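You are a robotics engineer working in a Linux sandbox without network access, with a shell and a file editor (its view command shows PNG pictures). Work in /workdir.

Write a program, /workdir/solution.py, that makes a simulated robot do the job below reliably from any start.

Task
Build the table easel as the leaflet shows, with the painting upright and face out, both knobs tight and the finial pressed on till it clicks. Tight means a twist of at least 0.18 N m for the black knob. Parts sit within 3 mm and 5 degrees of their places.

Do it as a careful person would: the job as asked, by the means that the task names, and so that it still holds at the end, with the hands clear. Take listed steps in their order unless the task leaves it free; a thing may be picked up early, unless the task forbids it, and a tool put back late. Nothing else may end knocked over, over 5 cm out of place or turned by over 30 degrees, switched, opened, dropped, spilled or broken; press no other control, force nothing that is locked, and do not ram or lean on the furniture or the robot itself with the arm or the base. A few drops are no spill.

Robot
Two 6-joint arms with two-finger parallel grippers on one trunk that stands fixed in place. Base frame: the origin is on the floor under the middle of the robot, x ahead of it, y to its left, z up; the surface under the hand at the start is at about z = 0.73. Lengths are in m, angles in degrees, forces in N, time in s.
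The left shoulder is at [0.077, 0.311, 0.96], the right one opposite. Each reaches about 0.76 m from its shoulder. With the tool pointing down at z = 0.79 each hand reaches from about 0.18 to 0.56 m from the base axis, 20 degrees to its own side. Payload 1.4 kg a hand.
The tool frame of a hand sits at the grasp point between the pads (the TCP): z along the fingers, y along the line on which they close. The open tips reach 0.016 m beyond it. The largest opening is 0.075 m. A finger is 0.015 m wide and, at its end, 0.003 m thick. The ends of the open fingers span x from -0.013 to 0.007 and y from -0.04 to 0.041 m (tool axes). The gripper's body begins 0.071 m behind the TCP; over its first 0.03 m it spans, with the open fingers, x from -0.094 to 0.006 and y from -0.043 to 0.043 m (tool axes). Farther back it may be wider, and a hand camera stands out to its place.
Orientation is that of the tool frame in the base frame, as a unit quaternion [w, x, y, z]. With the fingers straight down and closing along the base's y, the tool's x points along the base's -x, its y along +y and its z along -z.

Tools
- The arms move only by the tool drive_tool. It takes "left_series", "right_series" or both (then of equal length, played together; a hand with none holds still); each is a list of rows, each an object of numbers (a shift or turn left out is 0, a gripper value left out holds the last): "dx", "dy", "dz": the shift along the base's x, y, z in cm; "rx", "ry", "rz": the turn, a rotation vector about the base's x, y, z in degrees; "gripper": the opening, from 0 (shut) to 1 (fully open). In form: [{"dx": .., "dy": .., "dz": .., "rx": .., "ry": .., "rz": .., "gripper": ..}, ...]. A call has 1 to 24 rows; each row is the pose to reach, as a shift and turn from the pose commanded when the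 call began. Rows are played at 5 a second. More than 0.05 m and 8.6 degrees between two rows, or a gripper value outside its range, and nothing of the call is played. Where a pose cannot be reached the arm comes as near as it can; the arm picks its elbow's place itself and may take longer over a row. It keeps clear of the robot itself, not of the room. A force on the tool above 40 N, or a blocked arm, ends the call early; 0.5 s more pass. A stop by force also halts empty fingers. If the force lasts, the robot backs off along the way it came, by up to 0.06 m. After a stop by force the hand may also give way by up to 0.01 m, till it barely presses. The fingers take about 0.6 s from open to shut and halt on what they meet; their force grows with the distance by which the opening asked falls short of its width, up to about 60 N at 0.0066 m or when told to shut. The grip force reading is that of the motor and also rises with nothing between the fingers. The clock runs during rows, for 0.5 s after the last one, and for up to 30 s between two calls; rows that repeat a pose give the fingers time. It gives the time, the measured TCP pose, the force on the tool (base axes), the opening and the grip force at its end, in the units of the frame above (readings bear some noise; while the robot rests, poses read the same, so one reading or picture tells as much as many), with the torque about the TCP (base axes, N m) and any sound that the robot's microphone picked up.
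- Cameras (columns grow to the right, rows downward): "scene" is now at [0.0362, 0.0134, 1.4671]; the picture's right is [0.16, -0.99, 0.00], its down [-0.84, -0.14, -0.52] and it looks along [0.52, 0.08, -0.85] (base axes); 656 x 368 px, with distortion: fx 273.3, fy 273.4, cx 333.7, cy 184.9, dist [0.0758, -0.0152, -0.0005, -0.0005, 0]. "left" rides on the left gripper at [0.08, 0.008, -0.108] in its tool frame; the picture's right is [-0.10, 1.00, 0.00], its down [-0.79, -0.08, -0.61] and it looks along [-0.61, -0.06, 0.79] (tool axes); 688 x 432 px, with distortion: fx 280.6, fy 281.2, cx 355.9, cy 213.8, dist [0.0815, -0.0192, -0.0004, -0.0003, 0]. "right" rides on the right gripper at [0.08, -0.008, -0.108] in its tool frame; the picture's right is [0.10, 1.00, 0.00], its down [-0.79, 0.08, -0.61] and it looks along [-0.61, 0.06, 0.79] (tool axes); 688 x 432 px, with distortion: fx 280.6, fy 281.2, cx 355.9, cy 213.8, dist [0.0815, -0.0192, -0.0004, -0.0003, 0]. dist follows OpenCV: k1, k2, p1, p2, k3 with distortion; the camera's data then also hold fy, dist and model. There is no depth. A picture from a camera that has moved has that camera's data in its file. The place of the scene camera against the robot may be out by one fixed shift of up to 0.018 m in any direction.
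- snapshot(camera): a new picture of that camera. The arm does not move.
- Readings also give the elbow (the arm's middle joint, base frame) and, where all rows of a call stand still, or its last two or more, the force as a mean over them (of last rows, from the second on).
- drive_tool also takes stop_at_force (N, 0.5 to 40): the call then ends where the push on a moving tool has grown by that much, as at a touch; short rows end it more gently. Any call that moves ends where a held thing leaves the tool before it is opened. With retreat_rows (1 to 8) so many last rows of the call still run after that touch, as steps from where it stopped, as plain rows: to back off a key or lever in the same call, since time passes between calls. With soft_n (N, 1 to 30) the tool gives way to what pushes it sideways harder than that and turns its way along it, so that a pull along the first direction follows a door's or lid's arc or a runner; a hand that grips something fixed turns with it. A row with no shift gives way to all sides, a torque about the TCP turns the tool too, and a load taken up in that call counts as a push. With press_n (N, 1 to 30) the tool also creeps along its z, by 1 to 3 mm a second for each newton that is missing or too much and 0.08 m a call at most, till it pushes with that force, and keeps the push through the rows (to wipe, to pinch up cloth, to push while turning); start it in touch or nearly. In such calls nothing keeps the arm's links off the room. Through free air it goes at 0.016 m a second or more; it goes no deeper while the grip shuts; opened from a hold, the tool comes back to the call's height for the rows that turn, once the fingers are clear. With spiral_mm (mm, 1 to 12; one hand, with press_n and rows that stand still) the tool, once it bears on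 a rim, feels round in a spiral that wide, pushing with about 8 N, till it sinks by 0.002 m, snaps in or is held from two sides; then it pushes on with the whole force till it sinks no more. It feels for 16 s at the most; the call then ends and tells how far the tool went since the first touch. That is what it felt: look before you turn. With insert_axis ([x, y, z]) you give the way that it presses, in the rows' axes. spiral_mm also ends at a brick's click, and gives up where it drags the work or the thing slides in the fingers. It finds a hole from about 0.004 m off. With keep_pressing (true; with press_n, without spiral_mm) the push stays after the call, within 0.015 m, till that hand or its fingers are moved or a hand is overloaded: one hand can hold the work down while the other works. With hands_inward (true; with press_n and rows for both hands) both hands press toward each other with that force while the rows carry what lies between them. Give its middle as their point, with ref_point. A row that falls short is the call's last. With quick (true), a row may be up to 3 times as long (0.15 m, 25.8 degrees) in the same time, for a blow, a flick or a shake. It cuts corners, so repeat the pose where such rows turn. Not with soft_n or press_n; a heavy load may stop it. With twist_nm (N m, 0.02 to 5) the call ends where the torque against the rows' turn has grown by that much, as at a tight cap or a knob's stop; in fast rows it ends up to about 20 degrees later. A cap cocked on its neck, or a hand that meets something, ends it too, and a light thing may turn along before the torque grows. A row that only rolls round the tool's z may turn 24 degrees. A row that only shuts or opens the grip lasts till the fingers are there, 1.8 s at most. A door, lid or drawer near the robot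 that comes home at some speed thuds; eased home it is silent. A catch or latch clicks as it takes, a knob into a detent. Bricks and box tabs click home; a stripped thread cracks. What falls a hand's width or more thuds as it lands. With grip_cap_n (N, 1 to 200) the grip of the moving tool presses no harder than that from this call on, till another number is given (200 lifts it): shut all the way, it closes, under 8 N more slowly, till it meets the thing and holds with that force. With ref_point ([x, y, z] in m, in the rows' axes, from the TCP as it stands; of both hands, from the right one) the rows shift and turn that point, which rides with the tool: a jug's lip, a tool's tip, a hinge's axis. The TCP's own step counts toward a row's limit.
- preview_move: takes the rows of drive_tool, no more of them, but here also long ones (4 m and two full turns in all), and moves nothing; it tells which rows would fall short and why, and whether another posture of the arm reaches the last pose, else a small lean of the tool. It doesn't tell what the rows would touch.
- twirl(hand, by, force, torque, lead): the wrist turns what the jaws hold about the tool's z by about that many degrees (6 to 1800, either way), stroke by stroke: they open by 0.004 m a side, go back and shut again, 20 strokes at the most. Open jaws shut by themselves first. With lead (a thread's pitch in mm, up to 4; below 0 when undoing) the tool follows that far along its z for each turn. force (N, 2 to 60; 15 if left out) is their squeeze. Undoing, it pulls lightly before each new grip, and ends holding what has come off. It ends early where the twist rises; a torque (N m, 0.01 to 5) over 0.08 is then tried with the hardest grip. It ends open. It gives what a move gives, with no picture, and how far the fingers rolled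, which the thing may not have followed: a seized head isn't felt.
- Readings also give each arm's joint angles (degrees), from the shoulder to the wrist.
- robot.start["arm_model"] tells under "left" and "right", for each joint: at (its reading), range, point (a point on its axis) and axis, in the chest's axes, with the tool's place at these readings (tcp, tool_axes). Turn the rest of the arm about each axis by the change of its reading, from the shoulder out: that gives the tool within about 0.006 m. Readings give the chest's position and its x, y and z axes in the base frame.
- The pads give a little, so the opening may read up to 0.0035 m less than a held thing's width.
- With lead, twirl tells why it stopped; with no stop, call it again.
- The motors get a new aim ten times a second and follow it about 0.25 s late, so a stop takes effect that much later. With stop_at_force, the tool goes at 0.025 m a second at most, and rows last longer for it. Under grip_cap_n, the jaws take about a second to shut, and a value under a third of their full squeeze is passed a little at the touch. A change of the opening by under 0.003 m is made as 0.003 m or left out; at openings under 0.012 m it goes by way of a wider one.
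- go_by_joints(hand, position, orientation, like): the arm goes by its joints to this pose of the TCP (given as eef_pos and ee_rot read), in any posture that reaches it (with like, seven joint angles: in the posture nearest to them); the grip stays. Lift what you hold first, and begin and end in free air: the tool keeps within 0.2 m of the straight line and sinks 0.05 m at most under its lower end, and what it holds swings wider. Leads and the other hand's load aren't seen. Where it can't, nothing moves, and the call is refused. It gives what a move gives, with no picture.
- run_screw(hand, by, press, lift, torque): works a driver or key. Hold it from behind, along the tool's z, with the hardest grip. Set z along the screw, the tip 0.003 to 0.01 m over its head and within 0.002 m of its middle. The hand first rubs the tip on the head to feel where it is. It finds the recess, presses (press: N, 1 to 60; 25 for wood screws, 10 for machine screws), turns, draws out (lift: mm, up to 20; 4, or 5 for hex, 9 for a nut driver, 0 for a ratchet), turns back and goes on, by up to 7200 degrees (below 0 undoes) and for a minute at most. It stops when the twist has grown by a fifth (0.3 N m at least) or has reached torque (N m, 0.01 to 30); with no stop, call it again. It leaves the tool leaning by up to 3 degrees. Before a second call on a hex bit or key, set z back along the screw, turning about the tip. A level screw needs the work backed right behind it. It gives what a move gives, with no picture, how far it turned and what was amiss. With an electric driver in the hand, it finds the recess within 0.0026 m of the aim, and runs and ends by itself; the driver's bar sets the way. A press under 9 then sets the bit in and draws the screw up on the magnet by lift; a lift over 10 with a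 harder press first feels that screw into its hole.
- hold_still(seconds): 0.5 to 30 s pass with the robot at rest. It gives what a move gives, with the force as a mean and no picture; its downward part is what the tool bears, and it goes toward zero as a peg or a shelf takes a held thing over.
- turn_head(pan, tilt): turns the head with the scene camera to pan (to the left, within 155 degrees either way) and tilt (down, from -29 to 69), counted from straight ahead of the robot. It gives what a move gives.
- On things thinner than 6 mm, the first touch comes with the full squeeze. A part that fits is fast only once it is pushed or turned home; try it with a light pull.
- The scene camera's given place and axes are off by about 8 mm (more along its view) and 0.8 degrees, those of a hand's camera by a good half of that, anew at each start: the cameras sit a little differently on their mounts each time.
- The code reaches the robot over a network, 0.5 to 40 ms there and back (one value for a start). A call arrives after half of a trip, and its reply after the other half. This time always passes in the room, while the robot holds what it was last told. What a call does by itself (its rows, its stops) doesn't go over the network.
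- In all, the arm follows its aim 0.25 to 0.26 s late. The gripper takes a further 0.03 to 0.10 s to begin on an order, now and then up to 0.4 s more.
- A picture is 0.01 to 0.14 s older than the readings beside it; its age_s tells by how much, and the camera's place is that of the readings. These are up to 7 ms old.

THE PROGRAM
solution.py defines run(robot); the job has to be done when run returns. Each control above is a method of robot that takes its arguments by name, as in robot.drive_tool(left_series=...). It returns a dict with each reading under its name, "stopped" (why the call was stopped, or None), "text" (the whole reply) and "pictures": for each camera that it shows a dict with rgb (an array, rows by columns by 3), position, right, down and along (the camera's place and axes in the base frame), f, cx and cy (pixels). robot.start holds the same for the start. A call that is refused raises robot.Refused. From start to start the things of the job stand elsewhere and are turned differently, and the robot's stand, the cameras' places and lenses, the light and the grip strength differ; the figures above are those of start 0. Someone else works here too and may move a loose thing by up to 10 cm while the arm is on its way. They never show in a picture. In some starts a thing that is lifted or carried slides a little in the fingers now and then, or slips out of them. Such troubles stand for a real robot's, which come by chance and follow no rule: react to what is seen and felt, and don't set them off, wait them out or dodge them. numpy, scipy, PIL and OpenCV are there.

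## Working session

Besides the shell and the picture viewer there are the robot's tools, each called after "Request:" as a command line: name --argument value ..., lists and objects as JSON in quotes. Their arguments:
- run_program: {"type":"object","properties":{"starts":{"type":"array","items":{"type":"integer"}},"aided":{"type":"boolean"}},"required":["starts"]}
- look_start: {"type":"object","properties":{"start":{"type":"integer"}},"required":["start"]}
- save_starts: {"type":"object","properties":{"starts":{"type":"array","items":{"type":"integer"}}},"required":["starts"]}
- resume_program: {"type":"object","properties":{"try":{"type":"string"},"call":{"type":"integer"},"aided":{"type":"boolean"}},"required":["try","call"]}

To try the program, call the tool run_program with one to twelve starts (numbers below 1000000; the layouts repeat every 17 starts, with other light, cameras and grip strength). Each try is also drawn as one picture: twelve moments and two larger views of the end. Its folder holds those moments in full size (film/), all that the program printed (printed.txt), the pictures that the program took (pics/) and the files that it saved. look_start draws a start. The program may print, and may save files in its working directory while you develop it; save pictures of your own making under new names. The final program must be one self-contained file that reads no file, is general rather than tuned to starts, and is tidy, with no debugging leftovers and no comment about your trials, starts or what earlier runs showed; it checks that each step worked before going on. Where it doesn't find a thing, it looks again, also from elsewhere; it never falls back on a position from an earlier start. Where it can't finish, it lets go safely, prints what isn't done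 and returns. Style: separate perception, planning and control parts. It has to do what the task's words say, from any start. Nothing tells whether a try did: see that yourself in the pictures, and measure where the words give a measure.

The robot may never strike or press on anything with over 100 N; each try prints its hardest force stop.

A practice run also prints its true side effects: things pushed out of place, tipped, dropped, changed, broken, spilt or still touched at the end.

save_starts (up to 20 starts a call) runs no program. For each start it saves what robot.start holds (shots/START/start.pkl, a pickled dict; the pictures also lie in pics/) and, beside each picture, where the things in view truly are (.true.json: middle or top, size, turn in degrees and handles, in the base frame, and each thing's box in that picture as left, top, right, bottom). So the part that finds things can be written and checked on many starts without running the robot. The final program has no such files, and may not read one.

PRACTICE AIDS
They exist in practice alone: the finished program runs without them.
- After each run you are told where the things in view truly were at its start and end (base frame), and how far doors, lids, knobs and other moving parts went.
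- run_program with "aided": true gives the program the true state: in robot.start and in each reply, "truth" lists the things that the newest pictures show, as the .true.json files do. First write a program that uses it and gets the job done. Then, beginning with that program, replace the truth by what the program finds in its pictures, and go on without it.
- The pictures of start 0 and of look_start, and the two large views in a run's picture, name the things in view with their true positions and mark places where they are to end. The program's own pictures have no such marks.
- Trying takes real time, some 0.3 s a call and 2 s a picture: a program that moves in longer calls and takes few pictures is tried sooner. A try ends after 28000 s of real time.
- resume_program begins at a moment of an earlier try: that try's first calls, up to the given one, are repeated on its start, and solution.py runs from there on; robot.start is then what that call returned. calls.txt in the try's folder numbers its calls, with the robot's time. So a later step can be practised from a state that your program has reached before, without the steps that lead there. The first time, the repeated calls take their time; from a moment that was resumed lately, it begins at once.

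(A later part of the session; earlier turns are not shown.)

```bash
cd /workdir/dev && cat src/g_finder.py
```

```text
# ======================================================================
# Perception, part 5: finding parts in several pictures at once
# ======================================================================

WORK_AREA = np.array([[0.14, -0.8], [0.8, 0.7]])


def in_work_area(points):
    return np.all((points[..., :2] > WORK_AREA[0]) & (points[..., :2] < WORK_AREA[1]), axis=-1)


@functools.cache
def probes_of(shape, most):
    """So many points along a shape's edges, and half as many on its skin."""
    run = shape.end - shape.start
    length = np.cumsum(np.linalg.norm(run, axis=1) * shape.trust)
    edge = np.searchsorted(length, (np.arange(most) + 0.5) / most * length[-1])
    point = shape.start[edge] + run[edge] * (np.arange(most) * 0.618 % 1)[:, None]
    edges = Samples(point=point, run=unit(run[edge]) * length[-1] / most, face_a=shape.face_a[edge], face_b=shape.face_b[edge])
    area = np.cumsum(shape.skin_area * (shape.skin_colour >= 0))
    spot = np.searchsorted(area, (np.arange(most // 2) + 0.5) / (most // 2) * area[-1])
    skin = Samples(point=shape.skin[spot], normal=shape.skin_normal[spot])
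    for samples in (edges, skin):
        samples.__dict__ = {key: values.T.astype(np.float32) for key, values in samples.__dict__.items()}
    edges.sharp, skin.colour = shape.sharp[edge], shape.skin_colour[spot]
    return edges, skin


class Shot:
    """A picture that is kept for searching, with its camera's pose against a thing that lies still."""

    def __init__(self, view, anchor):
        self.picture, self.anchor, self.local = view.picture, anchor, inverse(anchor.pose) @ view.pose
        self.from_afar = view.camera is view.world.head
        arms = [pair for node, pair in zip(*view.scene()) if isinstance(node, Hand)]
        self.unseen = grown(self.picture.silhouette(arms), 4) | grown(self.cover([(MOUNT, np.eye(4))]), 2)
        self.unseen[[0, -1]] = self.unseen[:, [0, -1]] = True
        self.open = ~self.unseen

    @property
    def pose(self):
        return self.anchor.pose @ self.local

    def cover(self, placed, colours=None):
        back = inverse(self.pose)
        return self.picture.silhouette([(shape, back @ T) for shape, T in placed], colours)

    def claim(self, things, sought):
        """Leaves open the pixels that show none of these things, or a flat one in another colour than the sought shape's."""
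        flat, others = ([(thing.shape, thing.pose) for thing in things if thing.kind.lies_flat == is_flat] for is_flat in (True, False))
        self.open = ~self.unseen & ~grown(self.cover(others) | self.cover(flat, [COLOURS[k] for k in sought.colours]), 1)

    def spots(self, shape, count, random):
        """Rays through open pixels of a shape's colours, mostly from patches that are not much larger than it."""
        colour = self.picture.colour_maps[shape.colours].max(0) / np.float32(255)
        size = round(4 * shape.radius * self.picture.focal[0] / (1.3 * (self.pose[2, 3] - TABLE_Z)))
        chance = np.cumsum((colour > 0.6) * self.open * (1.05 - cv2.blur(colour, (size, size))) ** 3, dtype=float)
        row, column = np.divmod(np.searchsorted(chance, random.random(count) * chance[-1]), self.picture.width)
        return self.picture.rays(np.c_[column, row]) @ self.pose[:3, :3].T

    def likeness(self, shape, poses, slack, most):
        """For each pose, how much of the shape is in view, and how well (0 to 1) it agrees with the picture."""
        picture, (edges, skin), T = self.picture, probes_of(shape, most), inverse(self.pose) @ poses
        middle = T[:, :3] @ np.r_[shape.middle, 1]
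        some = np.flatnonzero((middle[:, 2] > 0.05) & picture.inside(picture.project(middle), -30))
        R, t = T[some, :3, :3].astype(np.float32), T[some, :3, 3:].astype(np.float32)
        eye = -np.sum(R * t, 1)

        def placed(samples):
            point = R @ samples.point + t
            index = picture.index_of(picture.project(point.transpose(0, 2, 1)))
            return point, index, self.open.take(index)

        def facing(samples, normal):
            return eye @ normal - np.sum(samples.point * normal, 0)

        point, index, seen = placed(edges)
        a, b, run = facing(edges, edges.face_a) > 0, facing(edges, edges.face_b) > 0, R @ edges.run
        depth = np.maximum(point[:, 2], 0.02)
        du, dv = ((run[:, k] - point[:, k] * run[:, 2] / depth) / depth for k in (0, 1))
        length = np.hypot(du, dv) * (seen & ((a != b) | (a & edges.sharp))) * np.float32(picture.focal[0] / 4)
        layer = np.rint(np.arctan2(-du, dv) * np.float32(DIRECTIONS / math.pi)).astype(np.int32) % DIRECTIONS
        edge_share = np.sum(length * picture.evidence_at(index, layer, slack), 1) / (length.sum(1) + 0.5)
        _, index, seen = placed(skin)
        area = np.maximum(facing(skin, skin.normal), 0) * seen
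        colour_share = np.sum(area * picture.evidence_at(index, DIRECTIONS + skin.colour, slack // 2), 1) / (area.sum(1) + 0.1)
        amount, merit = np.zeros((2, len(poses)))
        amount[some], merit[some] = length.sum(1), 0.55 * edge_share + 0.45 * colour_share
        return amount, merit


class Ground:
    """The height of the table and of the flat things on it."""

    CELL = 1.5 * MM

    def __init__(self, things):
        self.heights = np.full(self.cells(WORK_AREA[1])[::-1] + 1, TABLE_Z, np.float32)
        pieces = [apply(thing.pose, solid.corners) for thing in things for solid in thing.shape.solids]
        for corners in sorted(pieces, key=lambda corners: corners[:, 2].max()):
            cv2.fillConvexPoly(self.heights, cv2.convexHull(self.cells(corners)), corners[:, 2].max())
        self.heights = cv2.erode(self.heights, np.ones((3, 3)))

    def cells(self, points):
        return np.rint((np.clip(points[..., :2], *WORK_AREA) - WORK_AREA[0]) / self.CELL).astype(np.int32)

    def gaps(self, shape, poses):
        """How far the shape is above the ground at each pose."""
        points = np.r_[shape.corners, probes_of(shape, 240)[0].point.T] @ poses[:, :3, :3].transpose(0, 2, 1) + poses[:, None, :3, 3]
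        cells = self.cells(points)
        return np.min(points[..., 2] - self.heights[cells[..., 1], cells[..., 0]], 1)


@dataclass(eq=False)
class Sighting:
    pose: np.ndarray
    merit: float
    close_views: int


class Search:
    """Breeds guesses at where a part lies. Each is a row: its middle, its heading, two tilts, and on which side it rests."""

    # Per round: the slack in pixels, the step in pixels, how many guesses breed, and how many points are probed.
    ROUNDS = ((4, 8, 50, 90), (4, 5, 40, 90), (4, 4, 24, 150), (2, 2.5, 16, 150), (2, 2, 12, 240),
              (0, 1.2, 8, 240), (0, 0.8, 5, 360), (0, 0.5, 4, 360))

    def __init__(self, kind, shots, ground, random):
        self.kind, self.shape, self.shots, self.ground, self.random = kind, kind.shape, shots, ground, random
        self.rests = np.array(kind.rests)
        self.heights = self.rests[:, 2] @ np.r_[self.shape.middle, 1]
        self.extents = np.array([np.ptp(apply(rest, self.shape.corners), axis=0) / 2 for rest in kind.rests])
        self.pixel = min(1.25 * (shot.pose[2, 3] - TABLE_Z) / shot.picture.focal[0] for shot in shots)

    def poses(self, guesses):
        turns = (Rotation.from_rotvec(guesses[:, 3:4] * Z) * Rotation.from_rotvec(guesses[:, 4:7] * (1, 1, 0))).as_matrix()
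        T = self.rests[guesses[:, 6].astype(int)]
        T[:, :3, :3] = turns @ T[:, :3, :3]
        T[:, :3, 3] = guesses[:, :3] - T[:, :3, :3] @ self.shape.middle
        return T

    def any_rest(self, count):
        return self.random.integers(len(self.rests), size=count) * (self.random.random(count) < 0.7)

    def first_guesses(self, shot, count):
        """Each puts some point of the part, resting in some way, onto a pixel of its colour."""
        rays = shot.spots(self.shape, count, self.random)
        guesses = np.zeros((count, 7))
        guesses[:, 3], guesses[:, 6] = self.random.uniform(0, 2 * math.pi, count), self.any_rest(count)
        guesses[:, 2] = TABLE_Z + self.heights[guesses[:, 6].astype(int)]
        guesses[:, 2] += self.random.choice((0, 6 * MM, 14 * MM), count) * (not self.kind.lies_flat)
        skin = self.shape.skin[self.shape.skin_colour >= 0]
        spot = transform_each(self.poses(guesses), self.random.choice(skin, count))
        hit = shot.pose[:3, 3] + rays * (spot[:, 2:] - shot.pose[2, 3]) / np.minimum(rays[:, 2:], -0.05)
        guesses[:, :2] = hit[:, :2] - spot[:, :2]
        return guesses[in_work_area(guesses)]

    def guess_at(self, T):
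        rest = np.argmax(self.rests[:, 2, :3] @ T[2, :3])
        return np.r_[apply(T, self.shape.middle), heading(T @ inverse(self.rests[rest])), 0, 0, rest]

    def offspring(self, parents, step, count):
        random, children = self.random, parents[np.arange(count) % len(parents)]
        x, y, z = self.extents[children[:, 6].astype(int)].T
        change = step * random.standard_t(3, (count, 6)) * (random.random((count, 6)) < 0.6)
        change[:, :3] *= np.c_[np.maximum(x / y / 4, 1), np.maximum(y / x / 4, 1), np.full(count, 0.5)]
        change[:, 3:] = np.clip(change[:, 3:] / np.c_[np.hypot(x, y), np.hypot(y, z), np.hypot(x, z)], -0.6, 0.6)
        along = (change[:, 0] + 1j * change[:, 1]) * np.exp(1j * children[:, 3])
        change[:, 0], change[:, 1] = along.real, along.imag
        children[:, :6] += change * ((1, 1, 0, 1, 0, 0) if self.kind.lies_flat else 1)
        children[:, 4:6] = np.clip(children[:, 4:6], -0.7, 0.7) * (random.random((count, 1)) < 0.75)
        turned = np.flatnonzero(random.random(count) < 0.12)
        children[turned, 3] += random.choice((0, 1, 2, 2, 2, 3), len(turned)) * math.pi / 2
        children[turned[::2], 6] = self.any_rest(len(turned[::2]))
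        if not self.kind.lies_flat:
            dropped = np.flatnonzero(random.random(count) < 0.5)
            children[dropped, 2] -= self.ground.gaps(self.shape, self.poses(children[dropped]))
        return np.r_[parents, children[in_work_area(children)]]

    def judge(self, guesses, slack, most):
        """Each guess's score, and its amount and merit in each shot. Level parts that touch the ground are the likeliest."""
        poses = self.poses(guesses)
        amount, merit = np.transpose([shot.likeness(self.shape, poses, slack, most) for shot in self.shots], (1, 0, 2))
        oddness = 0.02 * np.minimum(np.hypot(guesses[:, 4], guesses[:, 5]) / (6 * DEG), 1) + 0.04 * (guesses[:, 6] > 0)
        if slack < 4 and not self.kind.lies_flat:
            oddness += np.interp(self.ground.gaps(self.shape, poses), (-8 * MM, 0, 8 * MM), (0.1, 0, 0.06))
        return np.sum(np.sqrt(amount) * (merit - oddness - 0.3 - 0.03 * slack), 0), amount, merit

    def run(self, hints=()):
        """The likeliest poses, best first."""
        count = 4000 if self.shape.radius < 40 * MM else 9000
        guesses = np.concatenate([self.first_guesses(shot, count // len(self.shots)) for shot in self.shots]
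                                 + [self.offspring(self.guess_at(T)[None], 2 * self.pixel, 100) for T in hints])
        if not len(guesses):
            return []
        score = self.judge(guesses, 4, 48)[0]
        for slack, step, breeders, most in self.ROUNDS:
            apart = 1.5 * max(step, 2) * self.pixel
            ends = self.poses(guesses)[:, :3, 2 if self.kind.is_round else 0] * self.shape.radius / 2
            parents = guesses[distinct(np.c_[guesses[:, :3], ends, guesses[:, 6]], score, apart, breeders)]
            guesses = self.offspring(parents, step * self.pixel, 700)
            score, amount, merit = self.judge(guesses, slack, most)
        close = (amount > 6) & (merit > 0.4) & ~np.array([[shot.from_afar] for shot in self.shots])
        merit = np.sum(amount * merit, 0) / (amount.sum(0) + 1)
        best = distinct(guesses[:, :3], score, 15 * MM, 3)
        return [Sighting(T, merit[k], close[:, k].sum()) for k, T in zip(best, self.poses(guesses[best]))]


class Finder:
    """Gathers shots, and puts the things that it finds in them into the belief."""

    def __init__(self, world):
        self.world, self.shots, self.random = world, [], np.random.default_rng(0)

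    def keep(self, view, found=()):
        """Keeps a view, in which some things were found as believed."""
        anchors = [thing for thing in found if found[thing] and thing.kind.lies_flat]
        self.shots.append(Shot(view, min(anchors, default=self.world.origin,
                                         key=lambda thing: np.trace(self.world.doubt(thing, self.world.lens)))))

    def sightings(self, kind):
        known, board = [thing for thing in self.world.things if thing.known], self.world.one("board")
        for shot in self.shots:
            shot.claim(known, kind.shape)
        seats = [board.pose @ seat for seat in SEATS.get(kind.name, ()) if board.known]
        return Search(kind, self.shots, Ground([thing for thing in known if thing.kind.lies_flat]), self.random).run(seats)

    def find_flat(self, thing):
        best = next(iter(self.sightings(thing.kind)), None)
        note("  find", thing.kind.name, best and (best.pose[:2, 3].round(3).tolist(), round(heading(best.pose) / DEG), round(float(best.merit), 2)))  # DEV
        if best and best.merit > 0.45:
            self.world.put(thing, best.pose, on_a_level(best.pose, 20, 2, 0.3, 0.05))

    def find_boards(self):
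        """Finds the tray and the board, which face the robot. They look alike, but the tray bears beech parts."""
        boards, shot = [self.world.one("tray"), self.world.one("board")], self.shots[-1]
        for thing in boards[::-1]:
            self.find_flat(thing)
        poses = [thing.pose @ turn_z(-90 * DEG * round(heading(thing.pose) / (90 * DEG) + 1)) for thing in boards if thing.known]
        poses.sort(key=lambda T: -shot.picture.colour_maps[COLOURS.index("beech")][shot.cover([(boards[0].shape, T)])].mean())
        for k, thing in enumerate(boards):
            self.world.forget(thing)
            if len(poses) == 2:
                self.world.put(thing, poses[k], on_a_level(poses[k], 20, 2, 0.3, 0.05))

    def accept(self, thing, T):
        anchor = min((shot.anchor for shot in self.shots), key=lambda node: np.linalg.norm(node.pose[:3, 3] - T[:3, 3]))
        tilt = min(4, 0.07 / thing.shape.radius)
        self.world.put(thing, T, on_a_level(T, 1.2, 1.5 * tilt, 1.0, tilt), None, anchor)

    def find_parts(self):
        """Finds the missing parts that the shots clearly show, the clearest first. Gives places where the others may be."""
        while True:
            missing = {thing.kind: thing for thing in self.world.things if not thing.known and not thing.kind.lies_flat}
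            best = [(sighting, thing) for kind, thing in missing.items() for sighting in self.sightings(kind)[:1]]
            best.sort(key=lambda pair: -pair[0].merit)
            note("  find", [(t.kind.name, (s.pose[:3, 3] * 1e3).round().astype(int).tolist(), round(float(s.merit), 2), int(s.close_views)) for s, t in best])  # DEV
            taken = np.zeros((0, 4))
            for sighting, thing in best:
                balls = place_balls(sighting.pose, thing.kind.balls)
                overlap = taken[:, None, 3] + balls[:, 3] - np.linalg.norm(taken[:, None, :3] - balls[:, :3], axis=2)
                if sighting.merit > 0.56 and sighting.close_views >= 2 and overlap.max(initial=0) < 4 * MM:
                    self.accept(thing, sighting.pose)
                taken = np.r_[taken, balls]
            if not any(thing.known for thing in missing.values()):
                return [apply(sighting.pose, thing.shape.middle) for sighting, thing in best if sighting.merit > 0.4]


# ======================================================================
# Perception, part 6: what else stands about
# ======================================================================

class Clutter:
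    """Whatever is no part of the job, as columns that stand on a grid."""

    CELL, LOW, TALL, GIVE = 0.008, 0.15, 0.55, 0.006
    XS, YS, ZS = np.arange(0.0, 0.95, CELL), np.arange(-0.9, 0.9, CELL), np.arange(CELL / 2, TALL + 0.05, CELL)

    def __init__(self, heights):
        self.heights = heights
        self.distance = (distance_transform_edt(self.ZS > heights[..., None]) * self.CELL + self.GIVE - self.CELL / 2).astype(np.float32)

    def gaps(self, x, y, z):
        cells = [np.clip((value - axis[0]) / self.CELL + 0.5, 0, len(axis) - 1).astype(np.int32)
                 for value, axis in ((x, self.XS), (y, self.YS), (z - TABLE_Z, self.ZS))]
        return self.distance[tuple(cells)]

    @classmethod
    def unseen(cls):
        """Before any look, only the air over the table counts as free."""
        return cls(np.where((cls.XS[:, None] < 0.68) & (np.abs(cls.YS) < 0.62), cls.LOW, cls.TALL))

    @classmethod
    def seen_in(cls, shots, things):
        """Cuts away all that any shot sees through, to a table top or a board."""
        cells = np.stack(np.meshgrid(cls.XS, cls.YS, cls.ZS[::2] + TABLE_Z, indexing="ij"), -1).astype(np.float32)
        cut, strange = np.zeros((2,) + cells.shape[:3], bool)
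        placed = [(thing.shape, thing.pose) for thing in things]
        for shot in shots:
            picture, boards = shot.picture, shot.cover(placed, ["birch"])
            colour = dict(zip(COLOURS, picture.colour_maps > 150))
            bare = ~grown(~(colour["green top"] | colour["blue top"] | colour["birch"] & boards), 1) & ~shot.unseen
            back = inverse(shot.pose).astype(np.float32)
            points = cells @ back[:3, :3].T + back[:3, 3]
            index = picture.index_of(picture.project(points))
            cut |= bare.take(index) & (points[..., 2] > 0.02)
            strange |= ~(grown(bare | shot.cover(placed), 3) | shot.unseen).take(index) & (points[..., 2] > 0.02)
        strange[:, np.abs(cls.YS) > 0.62] = True
        heights = np.cumprod(strange & ~cut, 2).sum(2) * 2 * cls.CELL
        near = (cls.XS[:, None] < 0.35) & (np.abs(cls.YS) < 0.6)
        heights = np.minimum(heights, np.where(near, cls.LOW, cls.TALL))
        feet = np.concatenate([cells[:, :, 0], np.full(heights.shape + (1,), 6 * MM)], -1)
        heights[Space(placed).clearance(feet[..., None, :], table=False) < 0] = 0
        return cls(cv2.morphologyEx(heights, cv2.MORPH_OPEN, np.ones((3, 3))))
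```

```bash
cd /workdir/dev && cat src/f1_world.py src/f2_view.py
```

```text
# ======================================================================
# Perception, part 3: the belief about arms, cameras and things (a Kalman filter)
# ======================================================================

def spread(shifts_mm, turns_deg):
    """A pose's covariance from standard deviations along and about its axes."""
    return np.diag(np.r_[np.broadcast_to(shifts_mm, 3) * MM, np.broadcast_to(turns_deg, 3) * DEG] ** 2)


def spread_at(T, reference, covariance):
    """A covariance that is given in the axes of `reference`, in those of T."""
    A = adjoint(inverse(T) @ reference)
    return A @ covariance @ A.T


def on_a_level(T, shift_mm, turn_deg, height_mm=0.0, tilt_deg=0.0):
    """The covariance of a pose that may be off mainly along the table."""
    return spread_at(T, pose(None, T[:3, 3]), spread((shift_mm, shift_mm, height_mm), (tilt_deg, tilt_deg, turn_deg)))


class Node:
    """Something with an uncertain pose, given in the axes of its parent (None: the room)."""

    surprises = spread(3, 0.3)

    def __init__(self, slot, parent, local):
        self.slot, self.parent, self.local = slot, parent, local

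    @property
    def pose(self):
        return self.local if self.parent is None else self.parent.pose @ self.local

    def slope(self, size):
        """Its step, in its own axes, per change of the filter's state: 6 x size."""
        G = np.zeros((6, size)) if self.parent is None else adjoint(inverse(self.local)) @ self.parent.slope(size)
        G[:, self.slot] += np.eye(6)
        return G

    def correct(self, change):
        self.local = self.local @ nudge(change[self.slot])


class Thing(Node):
    def __init__(self, slot, kind):
        super().__init__(slot, None, None)
        self.kind, self.shape = kind, kind.shape
        self.place, self.width, self.fast = None, 0.0, False

    @property
    def known(self):
        return self.local is not None

    @property
    def holder(self):
        return self.parent if isinstance(self.parent, Hand) else None

    @property
    def root(self):
        return self.parent.root if isinstance(self.parent, Thing) else self

    @property
    def middle(self):
        return apply(self.pose, self.shape.middle)

    def slipping(self, shift_mm, turn_deg):
        """The covariance of a slip in the fingers; round parts pivot between the pads more easily."""
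        pivot = turn_deg * (2.2 if self.kind.is_round else 1)
        return spread_at(self.pose, self.holder.pose, spread(np.multiply((1, 0.2, 1), shift_mm), (turn_deg / 3, pivot, turn_deg / 3)))

    @property
    def surprises(self):
        """The covariance of a slip in the fingers, or of a nudge."""
        if self.holder:
            return self.slipping(4, 7)
        if self.place and self.place.hosts:
            return spread(1.5, 0.8)
        if self.kind.lies_flat:
            return on_a_level(self.pose, 4, 1.5)
        return on_a_level(self.pose, 4, min(25, 0.25 / self.shape.radius), 1, 2)


class Hand:
    """Where a hand truly is: its shoulder sits a little askew, and each joint is off its reading by a sum of five terms."""

    # Rows: fixed offset, bend per N m, play on gravity's side, play on the side it came from, the rest.
    USUAL = DEG * np.array([[0, 0, 0, 0, 0, 0], [0, 0.04, 0.04, 0.35, 0.45, 0], [0, 0, 0, 0.13, 0.12, 0.04],
                            [-0.17, -0.09, -0.02, -0.04, -0.05, -0.06], [0, 0, 0, 0, 0, 0]])
    DOUBT = DEG * np.array([[0.5, 0.6, 0.6, 2.2, 2.0, 2.2], [0, 0.03, 0.05, 0.15, 0.3, 0.2], [0, 0, 0, 0.07, 0.1, 0.07],
                            [0.03, 0.04, 0.04, 0.04, 0.04, 0.04], [0.06, 0.06, 0.07, 0.08, 0.09, 0.09]])

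    surprises = np.diag((DOUBT * np.array([[0.3], [0.3], [0.3], [0.0], [3.0]])).ravel() ** 2)

    def __init__(self, slot, name):
        self.slot, self.name = slot, name
        self.local = self.USUAL.copy()
        self.q, self.came_from, self.opening, self.load = None, np.zeros(6), FULL_OPENING, 0.0
        self.shoulder, self.camera, self.lens, self._cache = None, None, None, (None,)

    @property
    def askew(self):
        return self.shoulder.local @ inverse(SHOULDER[self.name])

    def terms(self, q, came_from=0.0):
        torques = gravity_torques(self.name, q, self.load)
        ones = np.ones_like(torques)
        return np.stack([ones, torques, np.tanh(torques / 0.04), came_from * ones, ones], -2)

    def errors(self, q):
        return np.sum(self.terms(q) * self.local, -2)

    def frames_at(self, q):
        """The true poses of the links at these joint readings."""
        return self.askew @ link_frames(self.name, q + self.errors(q))

    def frames_for(self, T):
        """The poses of the links when the tool is at T."""
        return self.askew @ link_frames(self.name, joints_for(self.name, inverse(self.askew) @ T))

    def rough_joints(self, T):
        return joints_for(self.name, inverse(self.askew) @ T) - self.local[0]

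    def joints_to_reach(self, T):
        """The joint readings at which the tool truly is at T."""
        near = self.rough_joints(T)
        return near + self.local[0] - self.errors(near)

    def _now(self):
        key = (self.q.tobytes(), self.came_from.tobytes(), self.local.tobytes(), self.shoulder.local.tobytes(), self.load)
        if key != self._cache[0]:
            terms = self.terms(self.q, self.came_from)
            true = self.q + np.sum(terms * self.local, 0)
            self._cache = key, self.askew @ link_frames(self.name, true), (jacobian(self.name, true)[:, None] * terms).reshape(6, -1)
        return self._cache

    @property
    def frames(self):
        return self._now()[1]

    @property
    def pose(self):
        return self.frames[6]

    def slope(self, size):
        G = np.zeros((6, size))
        G[:, self.slot], G[:, self.shoulder.slot] = self._now()[2], adjoint(inverse(self.pose) @ self.shoulder.local)
        return G

    def correct(self, change):
        self.local = self.local + change[self.slot].reshape(5, 6)


class World:
    """All nodes, with one covariance over their errors."""

    def __init__(self):
        self.cov, self.nodes = np.zeros((0, 0)), []
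        self.room, self.clutter = [(MOUNT, np.eye(4)), (TRUNK, np.eye(4))], None
        self.hands = {name: self._add(Hand, np.diag(Hand.DOUBT.ravel() ** 2), name) for name in HANDS}
        for name, hand in self.hands.items():
            hand.shoulder = self._add(Node, spread((8, 3, 3), (0.3, 0.6, 0.3)), None, SHOULDER[name] @ turn_y(-0.8 * DEG))
            hand.camera = self._add(Node, spread((3, 3, 5.5), 0.35), hand, CAMERA_MOUNT[name])
        self.head, self.lens = (self._add(Node, np.zeros((6, 6)), None, np.eye(4)) for _ in range(2))
        self.things = [self._add(Thing, np.zeros((6, 6)), kind)
                       for name, kind in KINDS.items() for _ in range(HOW_MANY[name])]
        self.origin = self._add(Node, np.zeros((6, 6)), None, np.eye(4))

    def _add(self, node_type, covariance, *arguments):
        size = len(self.cov)
        self.cov = block_diag(self.cov, covariance)
        self.nodes.append(node_type(slice(size, len(self.cov)), *arguments))
        return self.nodes[-1]

    def all(self, name):
        return [thing for thing in self.things if thing.kind.name == name]

    def one(self, name):
        return self.all(name)[0]

    def other(self, hand):
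        return self.hands[OTHER[hand.name]]

    def at(self, step):
        return next((thing for thing in self.things if thing.place is step), None)

    def held_by(self, hand):
        return next((thing for thing in self.things if thing.parent is hand), None)

    def values(self):
        return [node.local for node in self.nodes]

    def restore(self, values):
        for node, local in zip(self.nodes, values):
            node.local = local

    def correct(self, change):
        for node in self.nodes:
            if node.local is not None:
                node.correct(change)

    def put(self, node, T, covariance, parent=None, tied_to=None):
        """Sets a node's pose anew. With `tied_to`, it also shares that node's present error."""
        node.parent, node.local = parent, T if parent is None else inverse(parent.pose) @ T
        G = np.zeros((6, len(self.cov)))
        if tied_to is not None:
            G = self.slope(tied_to, None, T) - (0 if parent is None else self.slope(parent, None, T))
        shared = G @ self.cov
        self.cov[node.slot, :], self.cov[:, node.slot] = shared, shared.T
        self.cov[node.slot, node.slot] = shared @ G.T + covariance

    def relabel(self, thing, motion):
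        """Describes a thing by one of its look-alike poses."""
        thing.local, A = thing.local @ motion, adjoint(inverse(motion))
        self.cov[thing.slot, :] = A @ self.cov[thing.slot, :]
        self.cov[:, thing.slot] = self.cov[:, thing.slot] @ A.T

    def forget(self, thing):
        self.put(thing, None, np.zeros((6, 6)))

    def loosen(self, node, covariance):
        self.cov[node.slot, node.slot] += covariance

    def slope(self, node, seen_from, T=None):
        """The step of a node against another (or the room), in the axes of T, per change of the state."""
        back = inverse(node.pose if T is None else T)
        G = adjoint(back @ node.pose) @ node.slope(len(self.cov))
        return G if seen_from is None else G - adjoint(back @ seen_from.pose) @ seen_from.slope(len(self.cov))

    def doubt(self, node, seen_from, T=None):
        G = self.slope(node, seen_from, T)
        return G @ self.cov @ G.T

    def assume(self, node, T, covariance, axes):
        """Takes in that a node is at T along and about some of T's axes."""
        G, miss = self.slope(node, None, T)[axes], -step_between(T, node.pose)[axes]
        gain = self.cov @ G.T @ np.linalg.inv(G @ self.cov @ G.T + covariance[np.ix_(axes, axes)])
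        self.correct(gain @ miss)
        self.cov = self.cov - gain @ G @ self.cov

    def arm_moved(self, hand, q, came_from):
        """Takes in new joint readings; what was known of the last term fades with the way gone."""
        if hand.q is not None:
            way = np.abs(q - hand.q)
            kept = np.exp(-0.15 * np.minimum(way / DEG, 1) - np.linalg.norm(way) / (40 * DEG))
            rest = np.arange(hand.slot.stop - 6, hand.slot.stop)
            hand.local = np.r_[hand.local[:4], hand.local[4:] * kept]
            self.cov[rest, :] *= kept[:, None]
            self.cov[:, rest] *= kept
            self.cov[rest, rest] += (1 - kept ** 2) * Hand.DOUBT[4] ** 2
        hand.q, hand.came_from = q, came_from


# ======================================================================
# Perception, part 4: matching the belief to a picture
# ======================================================================

@dataclass(eq=False)
class Fit:
    """A match of some nodes to a picture, not yet taken into the covariance."""
    values: list
    change: np.ndarray
    slope: np.ndarray
    information: np.ndarray
    surprise: float
    edge_share: dict
    colour_share: dict
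    amount: dict

    def holds(self, node, strict=False):
        amount, merit = (9, 0.6) if strict else (5, 0.52)
        return self.amount[node] >= amount and self.merit(node) > merit and self.colour_share[node] > 0.35

    def merit(self, node):
        return 0.65 * self.edge_share[node] + 0.35 * self.colour_share[node]

    @property
    def worth(self):
        return sum(math.sqrt(amount) * (self.merit(node) - 0.3) for node, amount in self.amount.items()) - 0.02 * self.surprise


class View:
    """A picture together with the camera that took it."""

    def __init__(self, world, picture, camera):
        self.world, self.picture, self.camera = world, picture, camera
        self.random = np.random.default_rng(0)
        self.aim()

    def aim(self, shake=spread(0.1, 0.02)):
        self.world.put(self.world.lens, self.camera.pose, shake, self.camera)

    @property
    def pose(self):
        return self.world.lens.pose

    def scene(self):
        """The nodes, and their (shape, pose in the camera's axes) pairs."""
        back = inverse(self.pose)
        items = [(thing, thing.shape, thing.pose) for thing in self.world.things if thing.known]
        for hand in self.world.hands.values():
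            items += [(hand, shape, T) for shape, T in arm_shapes(hand.frames, hand.opening)
                      if shape is not CAMERA_SHAPE or hand.camera is not self.camera]
        return [node for node, _, _ in items], [(shape, back @ T) for _, shape, T in items]

    def render(self, nodes, spacing=4.0):
        """The visible edge and skin samples of the nodes, with `owner` counting in `nodes`."""
        owners, placed = self.scene()
        wanted = [i for i, node in enumerate(owners) if node in nodes and placed[i][0].trust.any()]
        wanted = [i for i in wanted if isinstance(owners[i], Thing) or placed[i][0] in FINGER_SHAPES.values()]
        edges = visible_edges(self.picture, placed, wanted, self.pose[2, :3], spacing)
        skin = visible_skin(self.picture, placed, wanted, edges)
        to_node = np.array([inverse(node.pose) @ self.pose for node in nodes])
        for samples in (edges, skin):
            samples.owner = np.array([nodes.index(owners[i]) for i in samples.owner], int)
            samples.local = transform_each(to_node[samples.owner], samples.point)
        return edges, skin

    def follow(self, samples, nodes):
        """Moves the samples' pixels to the present belief; gives their change per step of their node (n x 2 x 6)."""
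        back = inverse(self.pose)
        T = np.array([back @ node.pose for node in nodes])[samples.owner]
        samples.point = transform_each(T, samples.local)
        samples.pixel = self.picture.project(samples.point)
        by_shift = self.picture.pixel_slopes(samples.point) @ T[:, :3, :3]
        return np.concatenate([by_shift, np.cross(samples.local[:, None], by_shift)], 2)

    def slopes(self, nodes):
        return np.array([self.world.slope(node, self.world.lens) for node in nodes])

    @staticmethod
    def edge_weights(edges):
        """Many samples on one edge tell little more than a few."""
        _, which, count = np.unique(edges.line, return_inverse=True, return_counts=True)
        return edges.trust / np.sqrt(1 + count[which] / 5)

    def edge_noise(self, edges):
        """The variance of a found edge, in pixels, from the picture and from the model."""
        return 0.3 ** 2 + (0.3 * MM * self.picture.focal[0] / edges.point[:, 2]) ** 2

    def promise(self, nodes):
        """The covariance that a good match of the nodes would leave."""
        edges, _ = self.render(nodes)
        if len(edges) < 5:
            return self.world.cov
        rows = np.einsum("ni,nij->nj", edges.normal, self.follow(edges, nodes))
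        weight = (edges.owner == np.arange(len(nodes))[:, None]) * self.edge_weights(edges)
        weight = 0.6 * weight ** 2 / self.edge_noise(edges) * (weight.sum(1, keepdims=True) > 6.5)
        information = block_diag(*((rows.T * weight[:, None]) @ rows))
        return self.narrowed(self.slopes(nodes).reshape(len(information), -1), information)

    def narrowed(self, slope, information):
        shared = self.world.cov @ slope.T
        gain = np.linalg.solve(np.eye(len(slope)) + information @ slope @ shared, information)
        covariance = self.world.cov - shared @ gain @ shared.T
        return (covariance + covariance.T) / 2

    def guesses(self, nodes, edges, skin, count=3):
        """Changes of the state, within its doubt, that bring the nodes onto their likeness in the picture."""
        weight = np.r_[self.edge_weights(edges), np.zeros(len(skin))]
        for k in range(len(nodes)):
            mine = np.flatnonzero(skin.owner == k)
            weight[len(edges) + mine] = 0.6 * weight[:len(edges)][edges.owner == k].sum() / max(len(mine), 8)
        layer = np.r_[direction_of(edges.normal), DIRECTIONS + skin.colour]
        samples = Samples(**{key: np.concatenate([getattr(edges, key), getattr(skin, key)]) for key in ("local", "owner")})
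        use = self.random.permutation(len(samples))[:320]
        samples, layer, weight = samples.pick(use), layer[use], (weight[use] / weight[use].sum()).astype(np.float32)
        variances, axes = np.linalg.eigh(self.world.cov)
        root = axes * np.sqrt(np.maximum(variances, 0))
        moves = self.follow(samples, nodes) @ (self.slopes(nodes) @ root)[samples.owner]
        _, sizes, modes = np.linalg.svd((moves * np.sqrt(weight)[:, None, None]).reshape(-1, len(root)), full_matrices=False)
        sizes = sizes[:max(1, min(7, np.sum(sizes > 0.6)))]
        if sizes[0] < 0.8:
            return [np.zeros(len(root))]
        modes = modes[:len(sizes)].T
        moves = (moves @ modes).reshape(-1, len(sizes)).T.astype(np.float32)
        slacks = [s for s in (8, 4, 2, 1) if s == 1 or np.prod(np.maximum(2.5 * sizes / s, 1)) > 25]
        best, width = np.zeros((1, len(sizes))), np.full(len(sizes), 1.3)
        for slack in [slacks[0]] + slacks + [1, 0]:
            tries = np.r_[best, best[self.random.integers(len(best), size=1500)] + width * self.random.normal(size=(1500, len(sizes)))]
            pixels = samples.pixel.astype(np.float32) + (tries.astype(np.float32) @ moves).reshape(len(tries), -1, 2)
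            score = self.picture.evidence_at(self.picture.index_of(pixels), layer, slack) @ weight - 0.003 * np.sum(tries ** 2, 1)
            best = tries[distinct(tries * sizes, score, max(slack, 1) * 0.8, 14 if slack > 1 else 6)]
            width = np.minimum(max(slack, 1) * 0.6 / sizes, 0.8)
        apart = distinct(best * sizes, -np.arange(len(best)), 2.5, count)
        return list(best[apart] @ (root @ modes).T)

    def settle(self, nodes, change, scales):
        """Starts from a change of the state and draws the nodes' edges onto those of the picture."""
        world, before = self.world, self.world.values()
        world.correct(change)
        edges, skin = self.render(nodes)
        weight = self.edge_weights(edges) ** 2
        member = (edges.owner == np.arange(len(nodes))[:, None]).astype(float)
        for scale in scales:
            rows = np.einsum("ni,nij->nj", edges.normal, self.follow(edges, nodes))
            miss, quality = nearest_edges(self.picture, edges, scale)
            w = member * weight * quality / self.edge_noise(edges) / (1 + (miss / (0.7 * scale)) ** 2) ** 2 / max(1, scale / 1.5) ** 2
            information = block_diag(*((rows.T * w[:, None]) @ rows))
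            slope = self.slopes(nodes).reshape(6 * len(nodes), -1)
            shared = world.cov @ slope.T
            pull = np.linalg.solve(np.eye(len(slope)) + information @ slope @ shared,
                                   ((w * miss) @ rows).ravel() + information @ slope @ change)
            world.correct(shared @ pull - change)
            change = shared @ pull
        self.follow(edges, nodes)
        self.follow(skin, nodes)
        miss, quality = nearest_edges(self.picture, edges, 1.0)
        weight = member * self.edge_weights(edges)
        close = quality * np.exp(-0.5 * miss ** 2 / (0.8 ** 2 + (0.4 * MM * self.picture.focal[0] / edges.point[:, 2]) ** 2))
        coloured = self.picture.colour_agreement(skin)
        fit = Fit(world.values(), change, slope, information, float(pull @ slope @ change),
                  dict(zip(nodes, weight @ close / (weight.sum(1) + 1e-9))),
                  {node: (coloured[skin.owner == k].sum() + 0.6) / (np.sum(skin.owner == k) + 1) for k, node in enumerate(nodes)},
                  dict(zip(nodes, weight.sum(1))))
        world.restore(before)
        return fit

    def best_fit(self, nodes):
        edges, skin = self.render(nodes)
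        if len(edges) < 5:
            return None
        scales = (3, 2, 1.5, 1) if len(nodes) > 1 else (2, 1.5, 1, 1)
        return max((self.settle(nodes, guess, scales) for guess in self.guesses(nodes, edges, skin)), key=lambda fit: fit.worth)

    def accept(self, fit):
        self.world.restore(fit.values)
        self.world.cov = self.narrowed(fit.slope, fit.information)

    def own_blur(self, thing):
        """By how many pixels the thing's own doubt, apart from the camera's, may move it."""
        own = np.sqrt(np.diag(self.world.cov[thing.slot, thing.slot]))
        distance = np.linalg.norm(thing.middle - self.pose[:3, 3])
        return (own[:3].max() + own[3:].max() * thing.shape.radius / 2) * self.picture.focal[0] / distance

    def block_own_hand(self):
        """Keeps the camera's own fingers from passing for anything else."""
        owners, placed = self.scene()
        own = [pair for node, pair in zip(owners, placed) if node is self.camera.parent]
        self.picture.block(own[:3])

    def match_fingers(self):
        fit = self.best_fit([self.camera.parent])
        if fit and fit.edge_share[self.camera.parent] > 0.5:
            self.accept(fit)

    def amounts(self, things):
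        """How much of each thing is in view."""
        edges = self.render(things)[0] if things else None
        return dict(zip(things, np.bincount(edges.owner, self.edge_weights(edges), len(things)))) if things else {}

    def match(self, things, strict=False):
        """Updates the belief from these things. Gives the merit of each one in view: 0 if it is not as believed."""
        amount = self.amounts(things)
        things = sorted((thing for thing in things if amount[thing] >= 5), key=amount.get, reverse=True)
        found = dict.fromkeys(things, 0.0)
        fit = self.best_fit(things) if len(things) > 1 else None
        sure = [thing for thing in things if fit and fit.holds(thing, strict)]
        sure = [thing for thing in sure if self.own_blur(thing) < 2.5] or sure[:1]
        if sure:
            self.accept(fit if sure == things else self.settle(sure, fit.change, (1.5, 1)))
            found.update({thing: fit.merit(thing) for thing in sure})
        for thing in things:
            if not found[thing]:
                fit = self.best_fit([thing])
                if fit and fit.holds(thing, strict):
                    found[thing] = fit.merit(thing)
                    self.accept(fit)
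                elif not fit or fit.amount[thing] < 5:
                    del found[thing]
        return found

    def match_loosely(self, things, loose, to_beat=0.0):
        """Matches things once more, with more doubt about some nodes. That doubt only stays if it helps."""
        values, covariance = self.world.values(), self.world.cov.copy()
        for node in loose:
            self.world.loosen(node, node.surprises)
        found = {thing: merit for thing, merit in self.match(things, strict=True).items() if merit > to_beat}
        if not found:
            self.world.restore(values)
            self.world.cov = covariance
        return found

    def check(self, things):
        """Like match, but allows for a thing that was nudged and for a camera that is not quite where it is believed."""
        self.block_own_hand()
        found = self.match([thing for thing in things if thing.known])
        amount = self.amounts([thing for thing in found if thing.holder is not self.camera.parent])
        missed = sorted((thing for thing in amount if not found[thing]), key=amount.get, reverse=True)
        if 2 * sum(amount[thing] for thing in missed) > sum(amount.values()):
            found.update(self.match_loosely(missed, [self.camera.parent or self.camera, missed[0].root]))
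        for thing in sorted(found, key=lambda thing: -thing.shape.radius):
            if not found[thing]:
                found.update(self.match([thing]))
            if found[thing] < (0.8 if thing.holder else 0.6):
                found.update(self.match_loosely([thing], [thing], found[thing] + 0.05))
        return found


def distinct(points, score, gap, count):
    """The indices of the best points that lie at least `gap` apart."""
    order, chosen = np.argsort(-score)[:60 * count], []
    while len(order) and len(chosen) < count:
        chosen.append(order[0])
        order = order[np.linalg.norm(points[order] - points[order[0]], axis=1) > gap]
    return chosen
```

```bash
cd /workdir/dev && cat src/h_space.py src/i_motion.py
```

```text
# ======================================================================
# Planning, part 1: obstacles and grasps
# ======================================================================

class Space:
    """The obstacles of one moment, from (shape, pose) pairs and maybe the clutter."""

    def __init__(self, placed, clutter=None):
        self.solids, self.clutter = [], clutter
        for shape, T in placed:
            for solid in shape.solids:
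                corners, normals = apply(T, solid.corners), solid.planes[:, :3] @ T[:3, :3].T
                self.solids.append((corners.min(0), corners.max(0), normals.T.astype(np.float32),
                                    (solid.planes[:, 3] - normals @ T[:3, 3]).astype(np.float32)))

    def clearance(self, balls, enough=0.03, table=True):
        """For each set of balls (... x m x 4), about how far it is from any obstacle, up to `enough`."""
        flat = balls.reshape(-1, 4).astype(np.float32)
        x, y, z, r = np.ascontiguousarray(flat.T)
        gap = np.minimum(z - r - TABLE_Z, enough) if table else np.full(len(r), enough)
        if self.clutter:
            gap = np.minimum(gap, self.clutter.gaps(x, y, z) - r)
        reach = r + enough
        lows, highs = (x - reach, y - reach, z - reach), (x + reach, y + reach, z + reach)
        least, most = np.array([a.min(initial=9) for a in lows]), np.array([a.max(initial=-9) for a in highs])
        for low, high, normals, offsets in self.solids:
            if np.any(least > high) or np.any(most < low):
                continue
            near = np.flatnonzero((lows[2] < high[2]) & (lows[1] < high[1]) & (highs[1] > low[1]))
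            near = near[(lows[0][near] < high[0]) & (highs[0][near] > low[0]) & (highs[2][near] > low[2])]
            gap[near] = np.minimum(gap[near], (flat[near, :3] @ normals + offsets).max(1, initial=-9) - r[near])
        return gap.reshape(balls.shape[:-1]).min(-1)


@dataclass(eq=False)
class Grasps:
    """Parallel arrays: the tool's pose in the part's axes, the width gripped, and a cost."""
    tool: np.ndarray
    width: np.ndarray
    cost: np.ndarray

    def __len__(self):
        return len(self.cost)

    def pick(self, which):
        return Grasps(self.tool[which], self.width[which], self.cost[which])

    def costing(self, cost):
        """Those with a finite cost, cheapest first."""
        return Grasps(self.tool, self.width, cost).pick(np.argsort(cost)[:np.isfinite(cost).sum()])

    @property
    def traits(self):
        return np.c_[self.tool[:, :3, 3] / 0.03, self.tool[:, :3, 2] / 0.35, self.tool[:, :3, 1] / 0.5]

    def variety(self, count):
        """Some of the cheapest ones, no two of them much alike."""
        return self.pick(np.array(distinct(self.traits, -self.cost, 1.0, count), int))

    def moved(self, motions):
        """Each of them after each of the motions."""
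        tools = (motions[None] @ self.tool[:, None]).reshape(-1, 4, 4)
        return Grasps(tools, np.repeat(self.width, len(motions)), np.repeat(self.cost, len(motions)))


# Where on the pad a grip's middle may lie (x and z in mm), and at what cost.
PAD_SPOTS = ((-5, 2, 0.0), (-3, 7, 0.25), (-1, 10.5, 0.7), (0, 13, 1.1), (3, 12.8, 1.3))


@functools.cache
def grasps_of(kind):
    """All the ways in which a hand can hold that kind of part."""
    tools, widths, costs = [], [], []
    own = Space([(kind.shape, np.eye(4))])
    for middle, axis, width, cost in kind.grips:
        start = frame(axis, X if abs(axis[2]) > 0.9 else Z, np.multiply(middle, MM))
        for flip, (x, z, pad_cost) in itertools.product((1,) if kind.is_round and axis[2] == 0 else (1, -1), PAD_SPOTS):
            around = np.array([start @ turn_z(a) @ turn_x(flip * 90 * DEG) @ turn_y(90 * DEG) @ at_mm(-x, 0, -z)
                               for a in np.arange(0, 360, 7.5) * DEG])
            balls = place_balls(around, hand_balls((width + 8) * MM))
            fits = own.clearance(balls, table=False) > 2 * MM
            tools += list(around[fits])
            widths += [width * MM] * fits.sum()
            costs += [cost + pad_cost] * fits.sum()
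    return Grasps(np.array(tools), np.array(widths), np.array(costs))


# ======================================================================
# Planning, part 2: paths, and places from which to look
# ======================================================================

PARKED = np.array([-30, 0, 92, 78, 90, -20]) * DEG
RAISED = np.array([0, -20, 85, 55, 90, 0]) * DEG
JOINT_REACH = np.array([0.45, 0.5, 0.4, 0.28, 0.22, 0.13])
LEEWAY = 18 * MM


class Setback(Exception):
    """Something did not go as planned; the message tells what."""


class Stopped(Setback):
    """The robot has ended a call early."""


class Missing(Setback):
    def __init__(self, thing, what="is not where it was"):
        super().__init__(f"the {thing.kind.name} {what}")
        self.thing = thing


class Slipped(Missing):
    def __init__(self, thing):
        super().__init__(thing, "slipped out of the fingers")


def join_trees(ends, targets, advance):
    """Grows a tree of ways from each end toward the targets, till they meet; gives the whole way."""
    trees = [[[end]] for end in ends]

    def grow(tree, target):
        way = tree[np.linalg.norm(([way[-1] for way in tree] - target) * JOINT_REACH, axis=1).argmin()]
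        tree.append(way + [advance(way[-1], target)])
        return tree[-1]

    for k, target in enumerate([ends[1], *targets]):
        first = grow(trees[k % 2], target)
        second = grow(trees[1 - k % 2], first[-1])
        if second[-1] is first[-1]:
            return (first + second[-2::-1])[::1 - 2 * (k % 2)]
    return None


def straightened(way, is_free):
    """Leaves out corners of a way, and draws the others in."""
    way = list(way)
    for share in (0.5, 0.25, 0.25, 0.0):
        k = 1
        while k < len(way) - 1:
            if is_free(way[k - 1], way[k + 1]):
                del way[k]
                continue
            for pull in ((way[k - 1] + way[k + 1]) / 2, way[k - 1], way[k + 1]) if share else ():
                corner = way[k] + share * (pull - way[k])
                if is_free(way[k - 1], corner) and is_free(corner, way[k + 1]):
                    way[k] = corner
            k += 1
    return np.array(way)


class MotionPlanner:
    def __init__(self, world):
        self.world = world
        self.random = np.random.default_rng(0)

    def space(self, without=None, arm=None, more=()):
        """The room and all things at rest, maybe without one of them and with one arm and its load."""
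        things = [thing for thing in self.world.things if thing.known and thing is not without and thing.holder in (None, arm)]
        placed = self.world.room + [(thing.shape, thing.pose) for thing in things] + list(more)
        return Space(placed + (arm_shapes(arm.frames, arm.opening) if arm else []), self.world.clutter)

    def body(self, hand):
        """The balls of a hand and of what it holds."""
        held = self.world.held_by(hand)
        return np.concatenate([hand_balls(hand.opening)] + ([place_balls(held.local, held.kind.balls)] if held else []))

    def clearance(self, hand, q, space, table=True):
        return space.clearance(arm_balls(hand.frames_at(q), self.body(hand)), table=table)

    def detours(self, hand, start, goal, count):
        """Postures to go by: the two ends lifted and drawn back, and others between and around them."""
        normal = self.random.normal
        tools = tool_at(hand.name, np.array([start, goal]))[self.random.integers(2, size=count)]
        back = np.abs(normal(size=(count, 1))) * 0.06 * tools[:, :3, 2]
        aside = np.c_[normal(size=(count, 2)) * 0.04, np.abs(normal(size=count)) * 0.2]
        tools[:, :3, 3] += aside * self.random.random((count, 1)) - back
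        between = start + self.random.random((count, 1)) * (goal - start)
        between += self.random.random((count, 1)) * (RAISED - between) * (0, 1, 1, 0.5, 0.5, 0) + normal(size=(count, 6)) * 18 * DEG
        postures = np.r_[joints_for(hand.name, tools), between]
        return self.random.permutation(postures[joint_room(postures) > 3 * DEG])

    def path(self, hand, goal):
        """Postures between which the arm can go straight to the goal, clear of everything, or None."""
        if not np.all(np.isfinite(goal)):
            raise Setback(f"the {hand.name} arm cannot reach that far")
        space = self.space(arm=self.world.other(hand))
        ends = np.array([hand.q, goal])
        at_ends = self.clearance(hand, ends, space)

        def advance(a, b, leeway):
            """The farthest posture on the straight way from a to b that the arm gets to."""
            postures = np.linspace(a, b, 2 + int(np.abs(a - b) @ JOINT_REACH / 0.012))
            away = np.linalg.norm((postures[:, None] - ends) * JOINT_REACH, axis=2)
            needed = np.minimum((at_ends - 1.5 * MM + 5 * leeway * away).min(1), leeway)
            for k in range(0, len(postures), 14):
                blocked = self.clearance(hand, postures[k:k + 14], space) <= needed[k:k + 14]
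                if blocked.any():
                    return postures[max(k + blocked.argmax() - 3, 0)]
            return b

        for count, leeway in ((40, 1.5 * LEEWAY), (150, LEEWAY), (200, 0.7 * LEEWAY), (300, 0.45 * LEEWAY)):
            way = join_trees(ends, self.detours(hand, *ends, count), functools.partial(advance, leeway=leeway))
            if way is not None:
                return straightened(way, lambda a, b: advance(a, b, leeway) is b)[1:]
        return None

    def way_out(self, hand, length):
        """The pose to which an open hand best draws back from what it has let go."""
        tool, space = hand.pose, self.space(arm=self.world.other(hand))
        x, _, z = tool[:3, :3].T
        ways = unit([-z, -z + 0.5 * x, -z - 0.5 * x, -z + 0.6 * Z, -z + 2 * Z, Z])
        tools = np.array([[shift(*way * length * t) @ tool for t in (0.2, 0.4, 0.7, 1)] for way in ways])
        postures = hand.rough_joints(tools)
        good = np.flatnonzero(joint_room(postures).min(1) > min(0, joint_room(hand.q)) - 2 * DEG)
        if not len(good):
            return tool
        gaps = space.clearance(arm_balls(hand.frames_for(tools[good]), self.body(hand)), 0.01)
        return tools[good[np.argmax(gaps.min(1) + 0.2 * gaps.mean(1) + 1.5 * MM * (good == 0))], -1]

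    def outlooks(self, hand, focus, space, distances, count):
        """Free postures, unlike each other, in which the hand's camera has the focus in plain sight."""
        tries = 6000
        toward = unit(self.random.normal(size=(tries, 3)))
        toward[:, 2] = np.abs(toward[:, 2])
        distance = self.random.uniform(*distances, (tries, 1))
        aside = np.c_[self.random.uniform(-0.5, 0.5, tries), self.random.uniform(-0.5, -0.1, tries), np.ones(tries)]
        cameras = frame(-toward, self.random.normal(size=(tries, 3)), focus + toward * distance) @ inverse(frame(aside, X))
        postures = hand.rough_joints(cameras @ inverse(hand.camera.local))
        good = np.flatnonzero(joint_room(postures) > 5 * DEG)[:900]
        sight = focus + toward[good, None] * np.linspace(0.045, distance[good, 0], 10, axis=1)[..., None]
        good = good[space.clearance(np.concatenate([sight, np.zeros(sight.shape[:2] + (1,))], 2)) > 3 * MM]
        good = good[self.clearance(hand, postures[good], space) > 1.4 * LEEWAY] if len(good) else good
        effort = distance[good, 0] + 0.05 * np.linalg.norm((postures[good] - hand.q) * JOINT_REACH, axis=1)
        return postures[good[distinct(toward[good], -effort, 0.3, count)]]

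    def best_outlook(self, hand, nodes, focus, doubt, space, distances=(0.13, 0.27)):
        """The posture whose picture of the nodes would leave the least doubt(covariance), and that doubt."""
        now, best = hand.q, (None, math.inf)
        for posture in [now] + list(self.outlooks(hand, focus, space, distances, 14)):
            hand.q = posture
            view = View(self.world, hand.lens, hand.camera)
            view.aim(spread(0.7, 0.15))
            left = doubt(view.promise(nodes)) * (1 + 0.3 * np.linalg.norm((posture - now) * JOINT_REACH))
            best = min(best, (posture, left), key=lambda pair: pair[1])
        hand.q = now
        return best

    def sight(self, lens, camera, unseen, points):
        """How well (0 to 1) a camera at that pose sees each point, and from which direction."""
        local = apply(inverse(camera), points)
        way, distance = unit(camera[:3, 3] - points), np.linalg.norm(local, axis=1)
        pixels = lens.project(local)
        seen = (local[:, 2] > 0.05) & lens.inside(pixels, 20) & ~unseen.take(lens.index_of(pixels))
        for thing in self.world.things:
            if thing.known and apply(thing.pose, thing.shape.corners)[:, 2].max() > TABLE_Z + 0.045:
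                back = inverse(thing.pose)
                seen &= ~thing.shape.hides(apply(back, camera[:3, 3]), apply(back, points))
        return seen * np.clip(way[:, 2] / 0.8, 0, 1) * np.minimum(0.3 / distance, 1) ** 2, way

    def best_overview(self, hand, points, shots):
        """The posture whose picture adds the most to what the shots show of some points, and how much that is."""
        earlier = [self.sight(shot.picture, shot.pose, shot.unseen, points) for shot in shots]
        fingers = grown(hand.lens.silhouette(hand_shapes(inverse(hand.camera.local), hand.opening)[:3]), 12)

        def gain(posture):
            quality, way = self.sight(hand.lens, hand.frames_at(posture)[6] @ hand.camera.local, fingers, points)
            for seen, before in earlier:
                quality = quality * (1 - seen * (0.5 + 0.5 * np.exp(-np.sum((way - before) ** 2, 1) / 0.4 ** 2)))
            return quality.sum() / (1 + 0.15 * np.linalg.norm((posture - hand.q) * JOINT_REACH))

        need = np.prod([1 - 0.6 * seen for seen, _ in earlier], 0) * np.exp(-np.linalg.norm(points - hand.shoulder.pose[:3, 3], axis=1) / 0.15)
        space = self.space(arm=self.world.other(hand))
        postures = [posture for focus in self.random.choice(points, 4, p=need / need.sum())
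                    for posture in self.outlooks(hand, focus, space, (0.22, 0.42), 30)]
        return max(((posture, gain(posture)) for posture in postures), key=lambda pair: pair[1], default=(None, 0.0))
```

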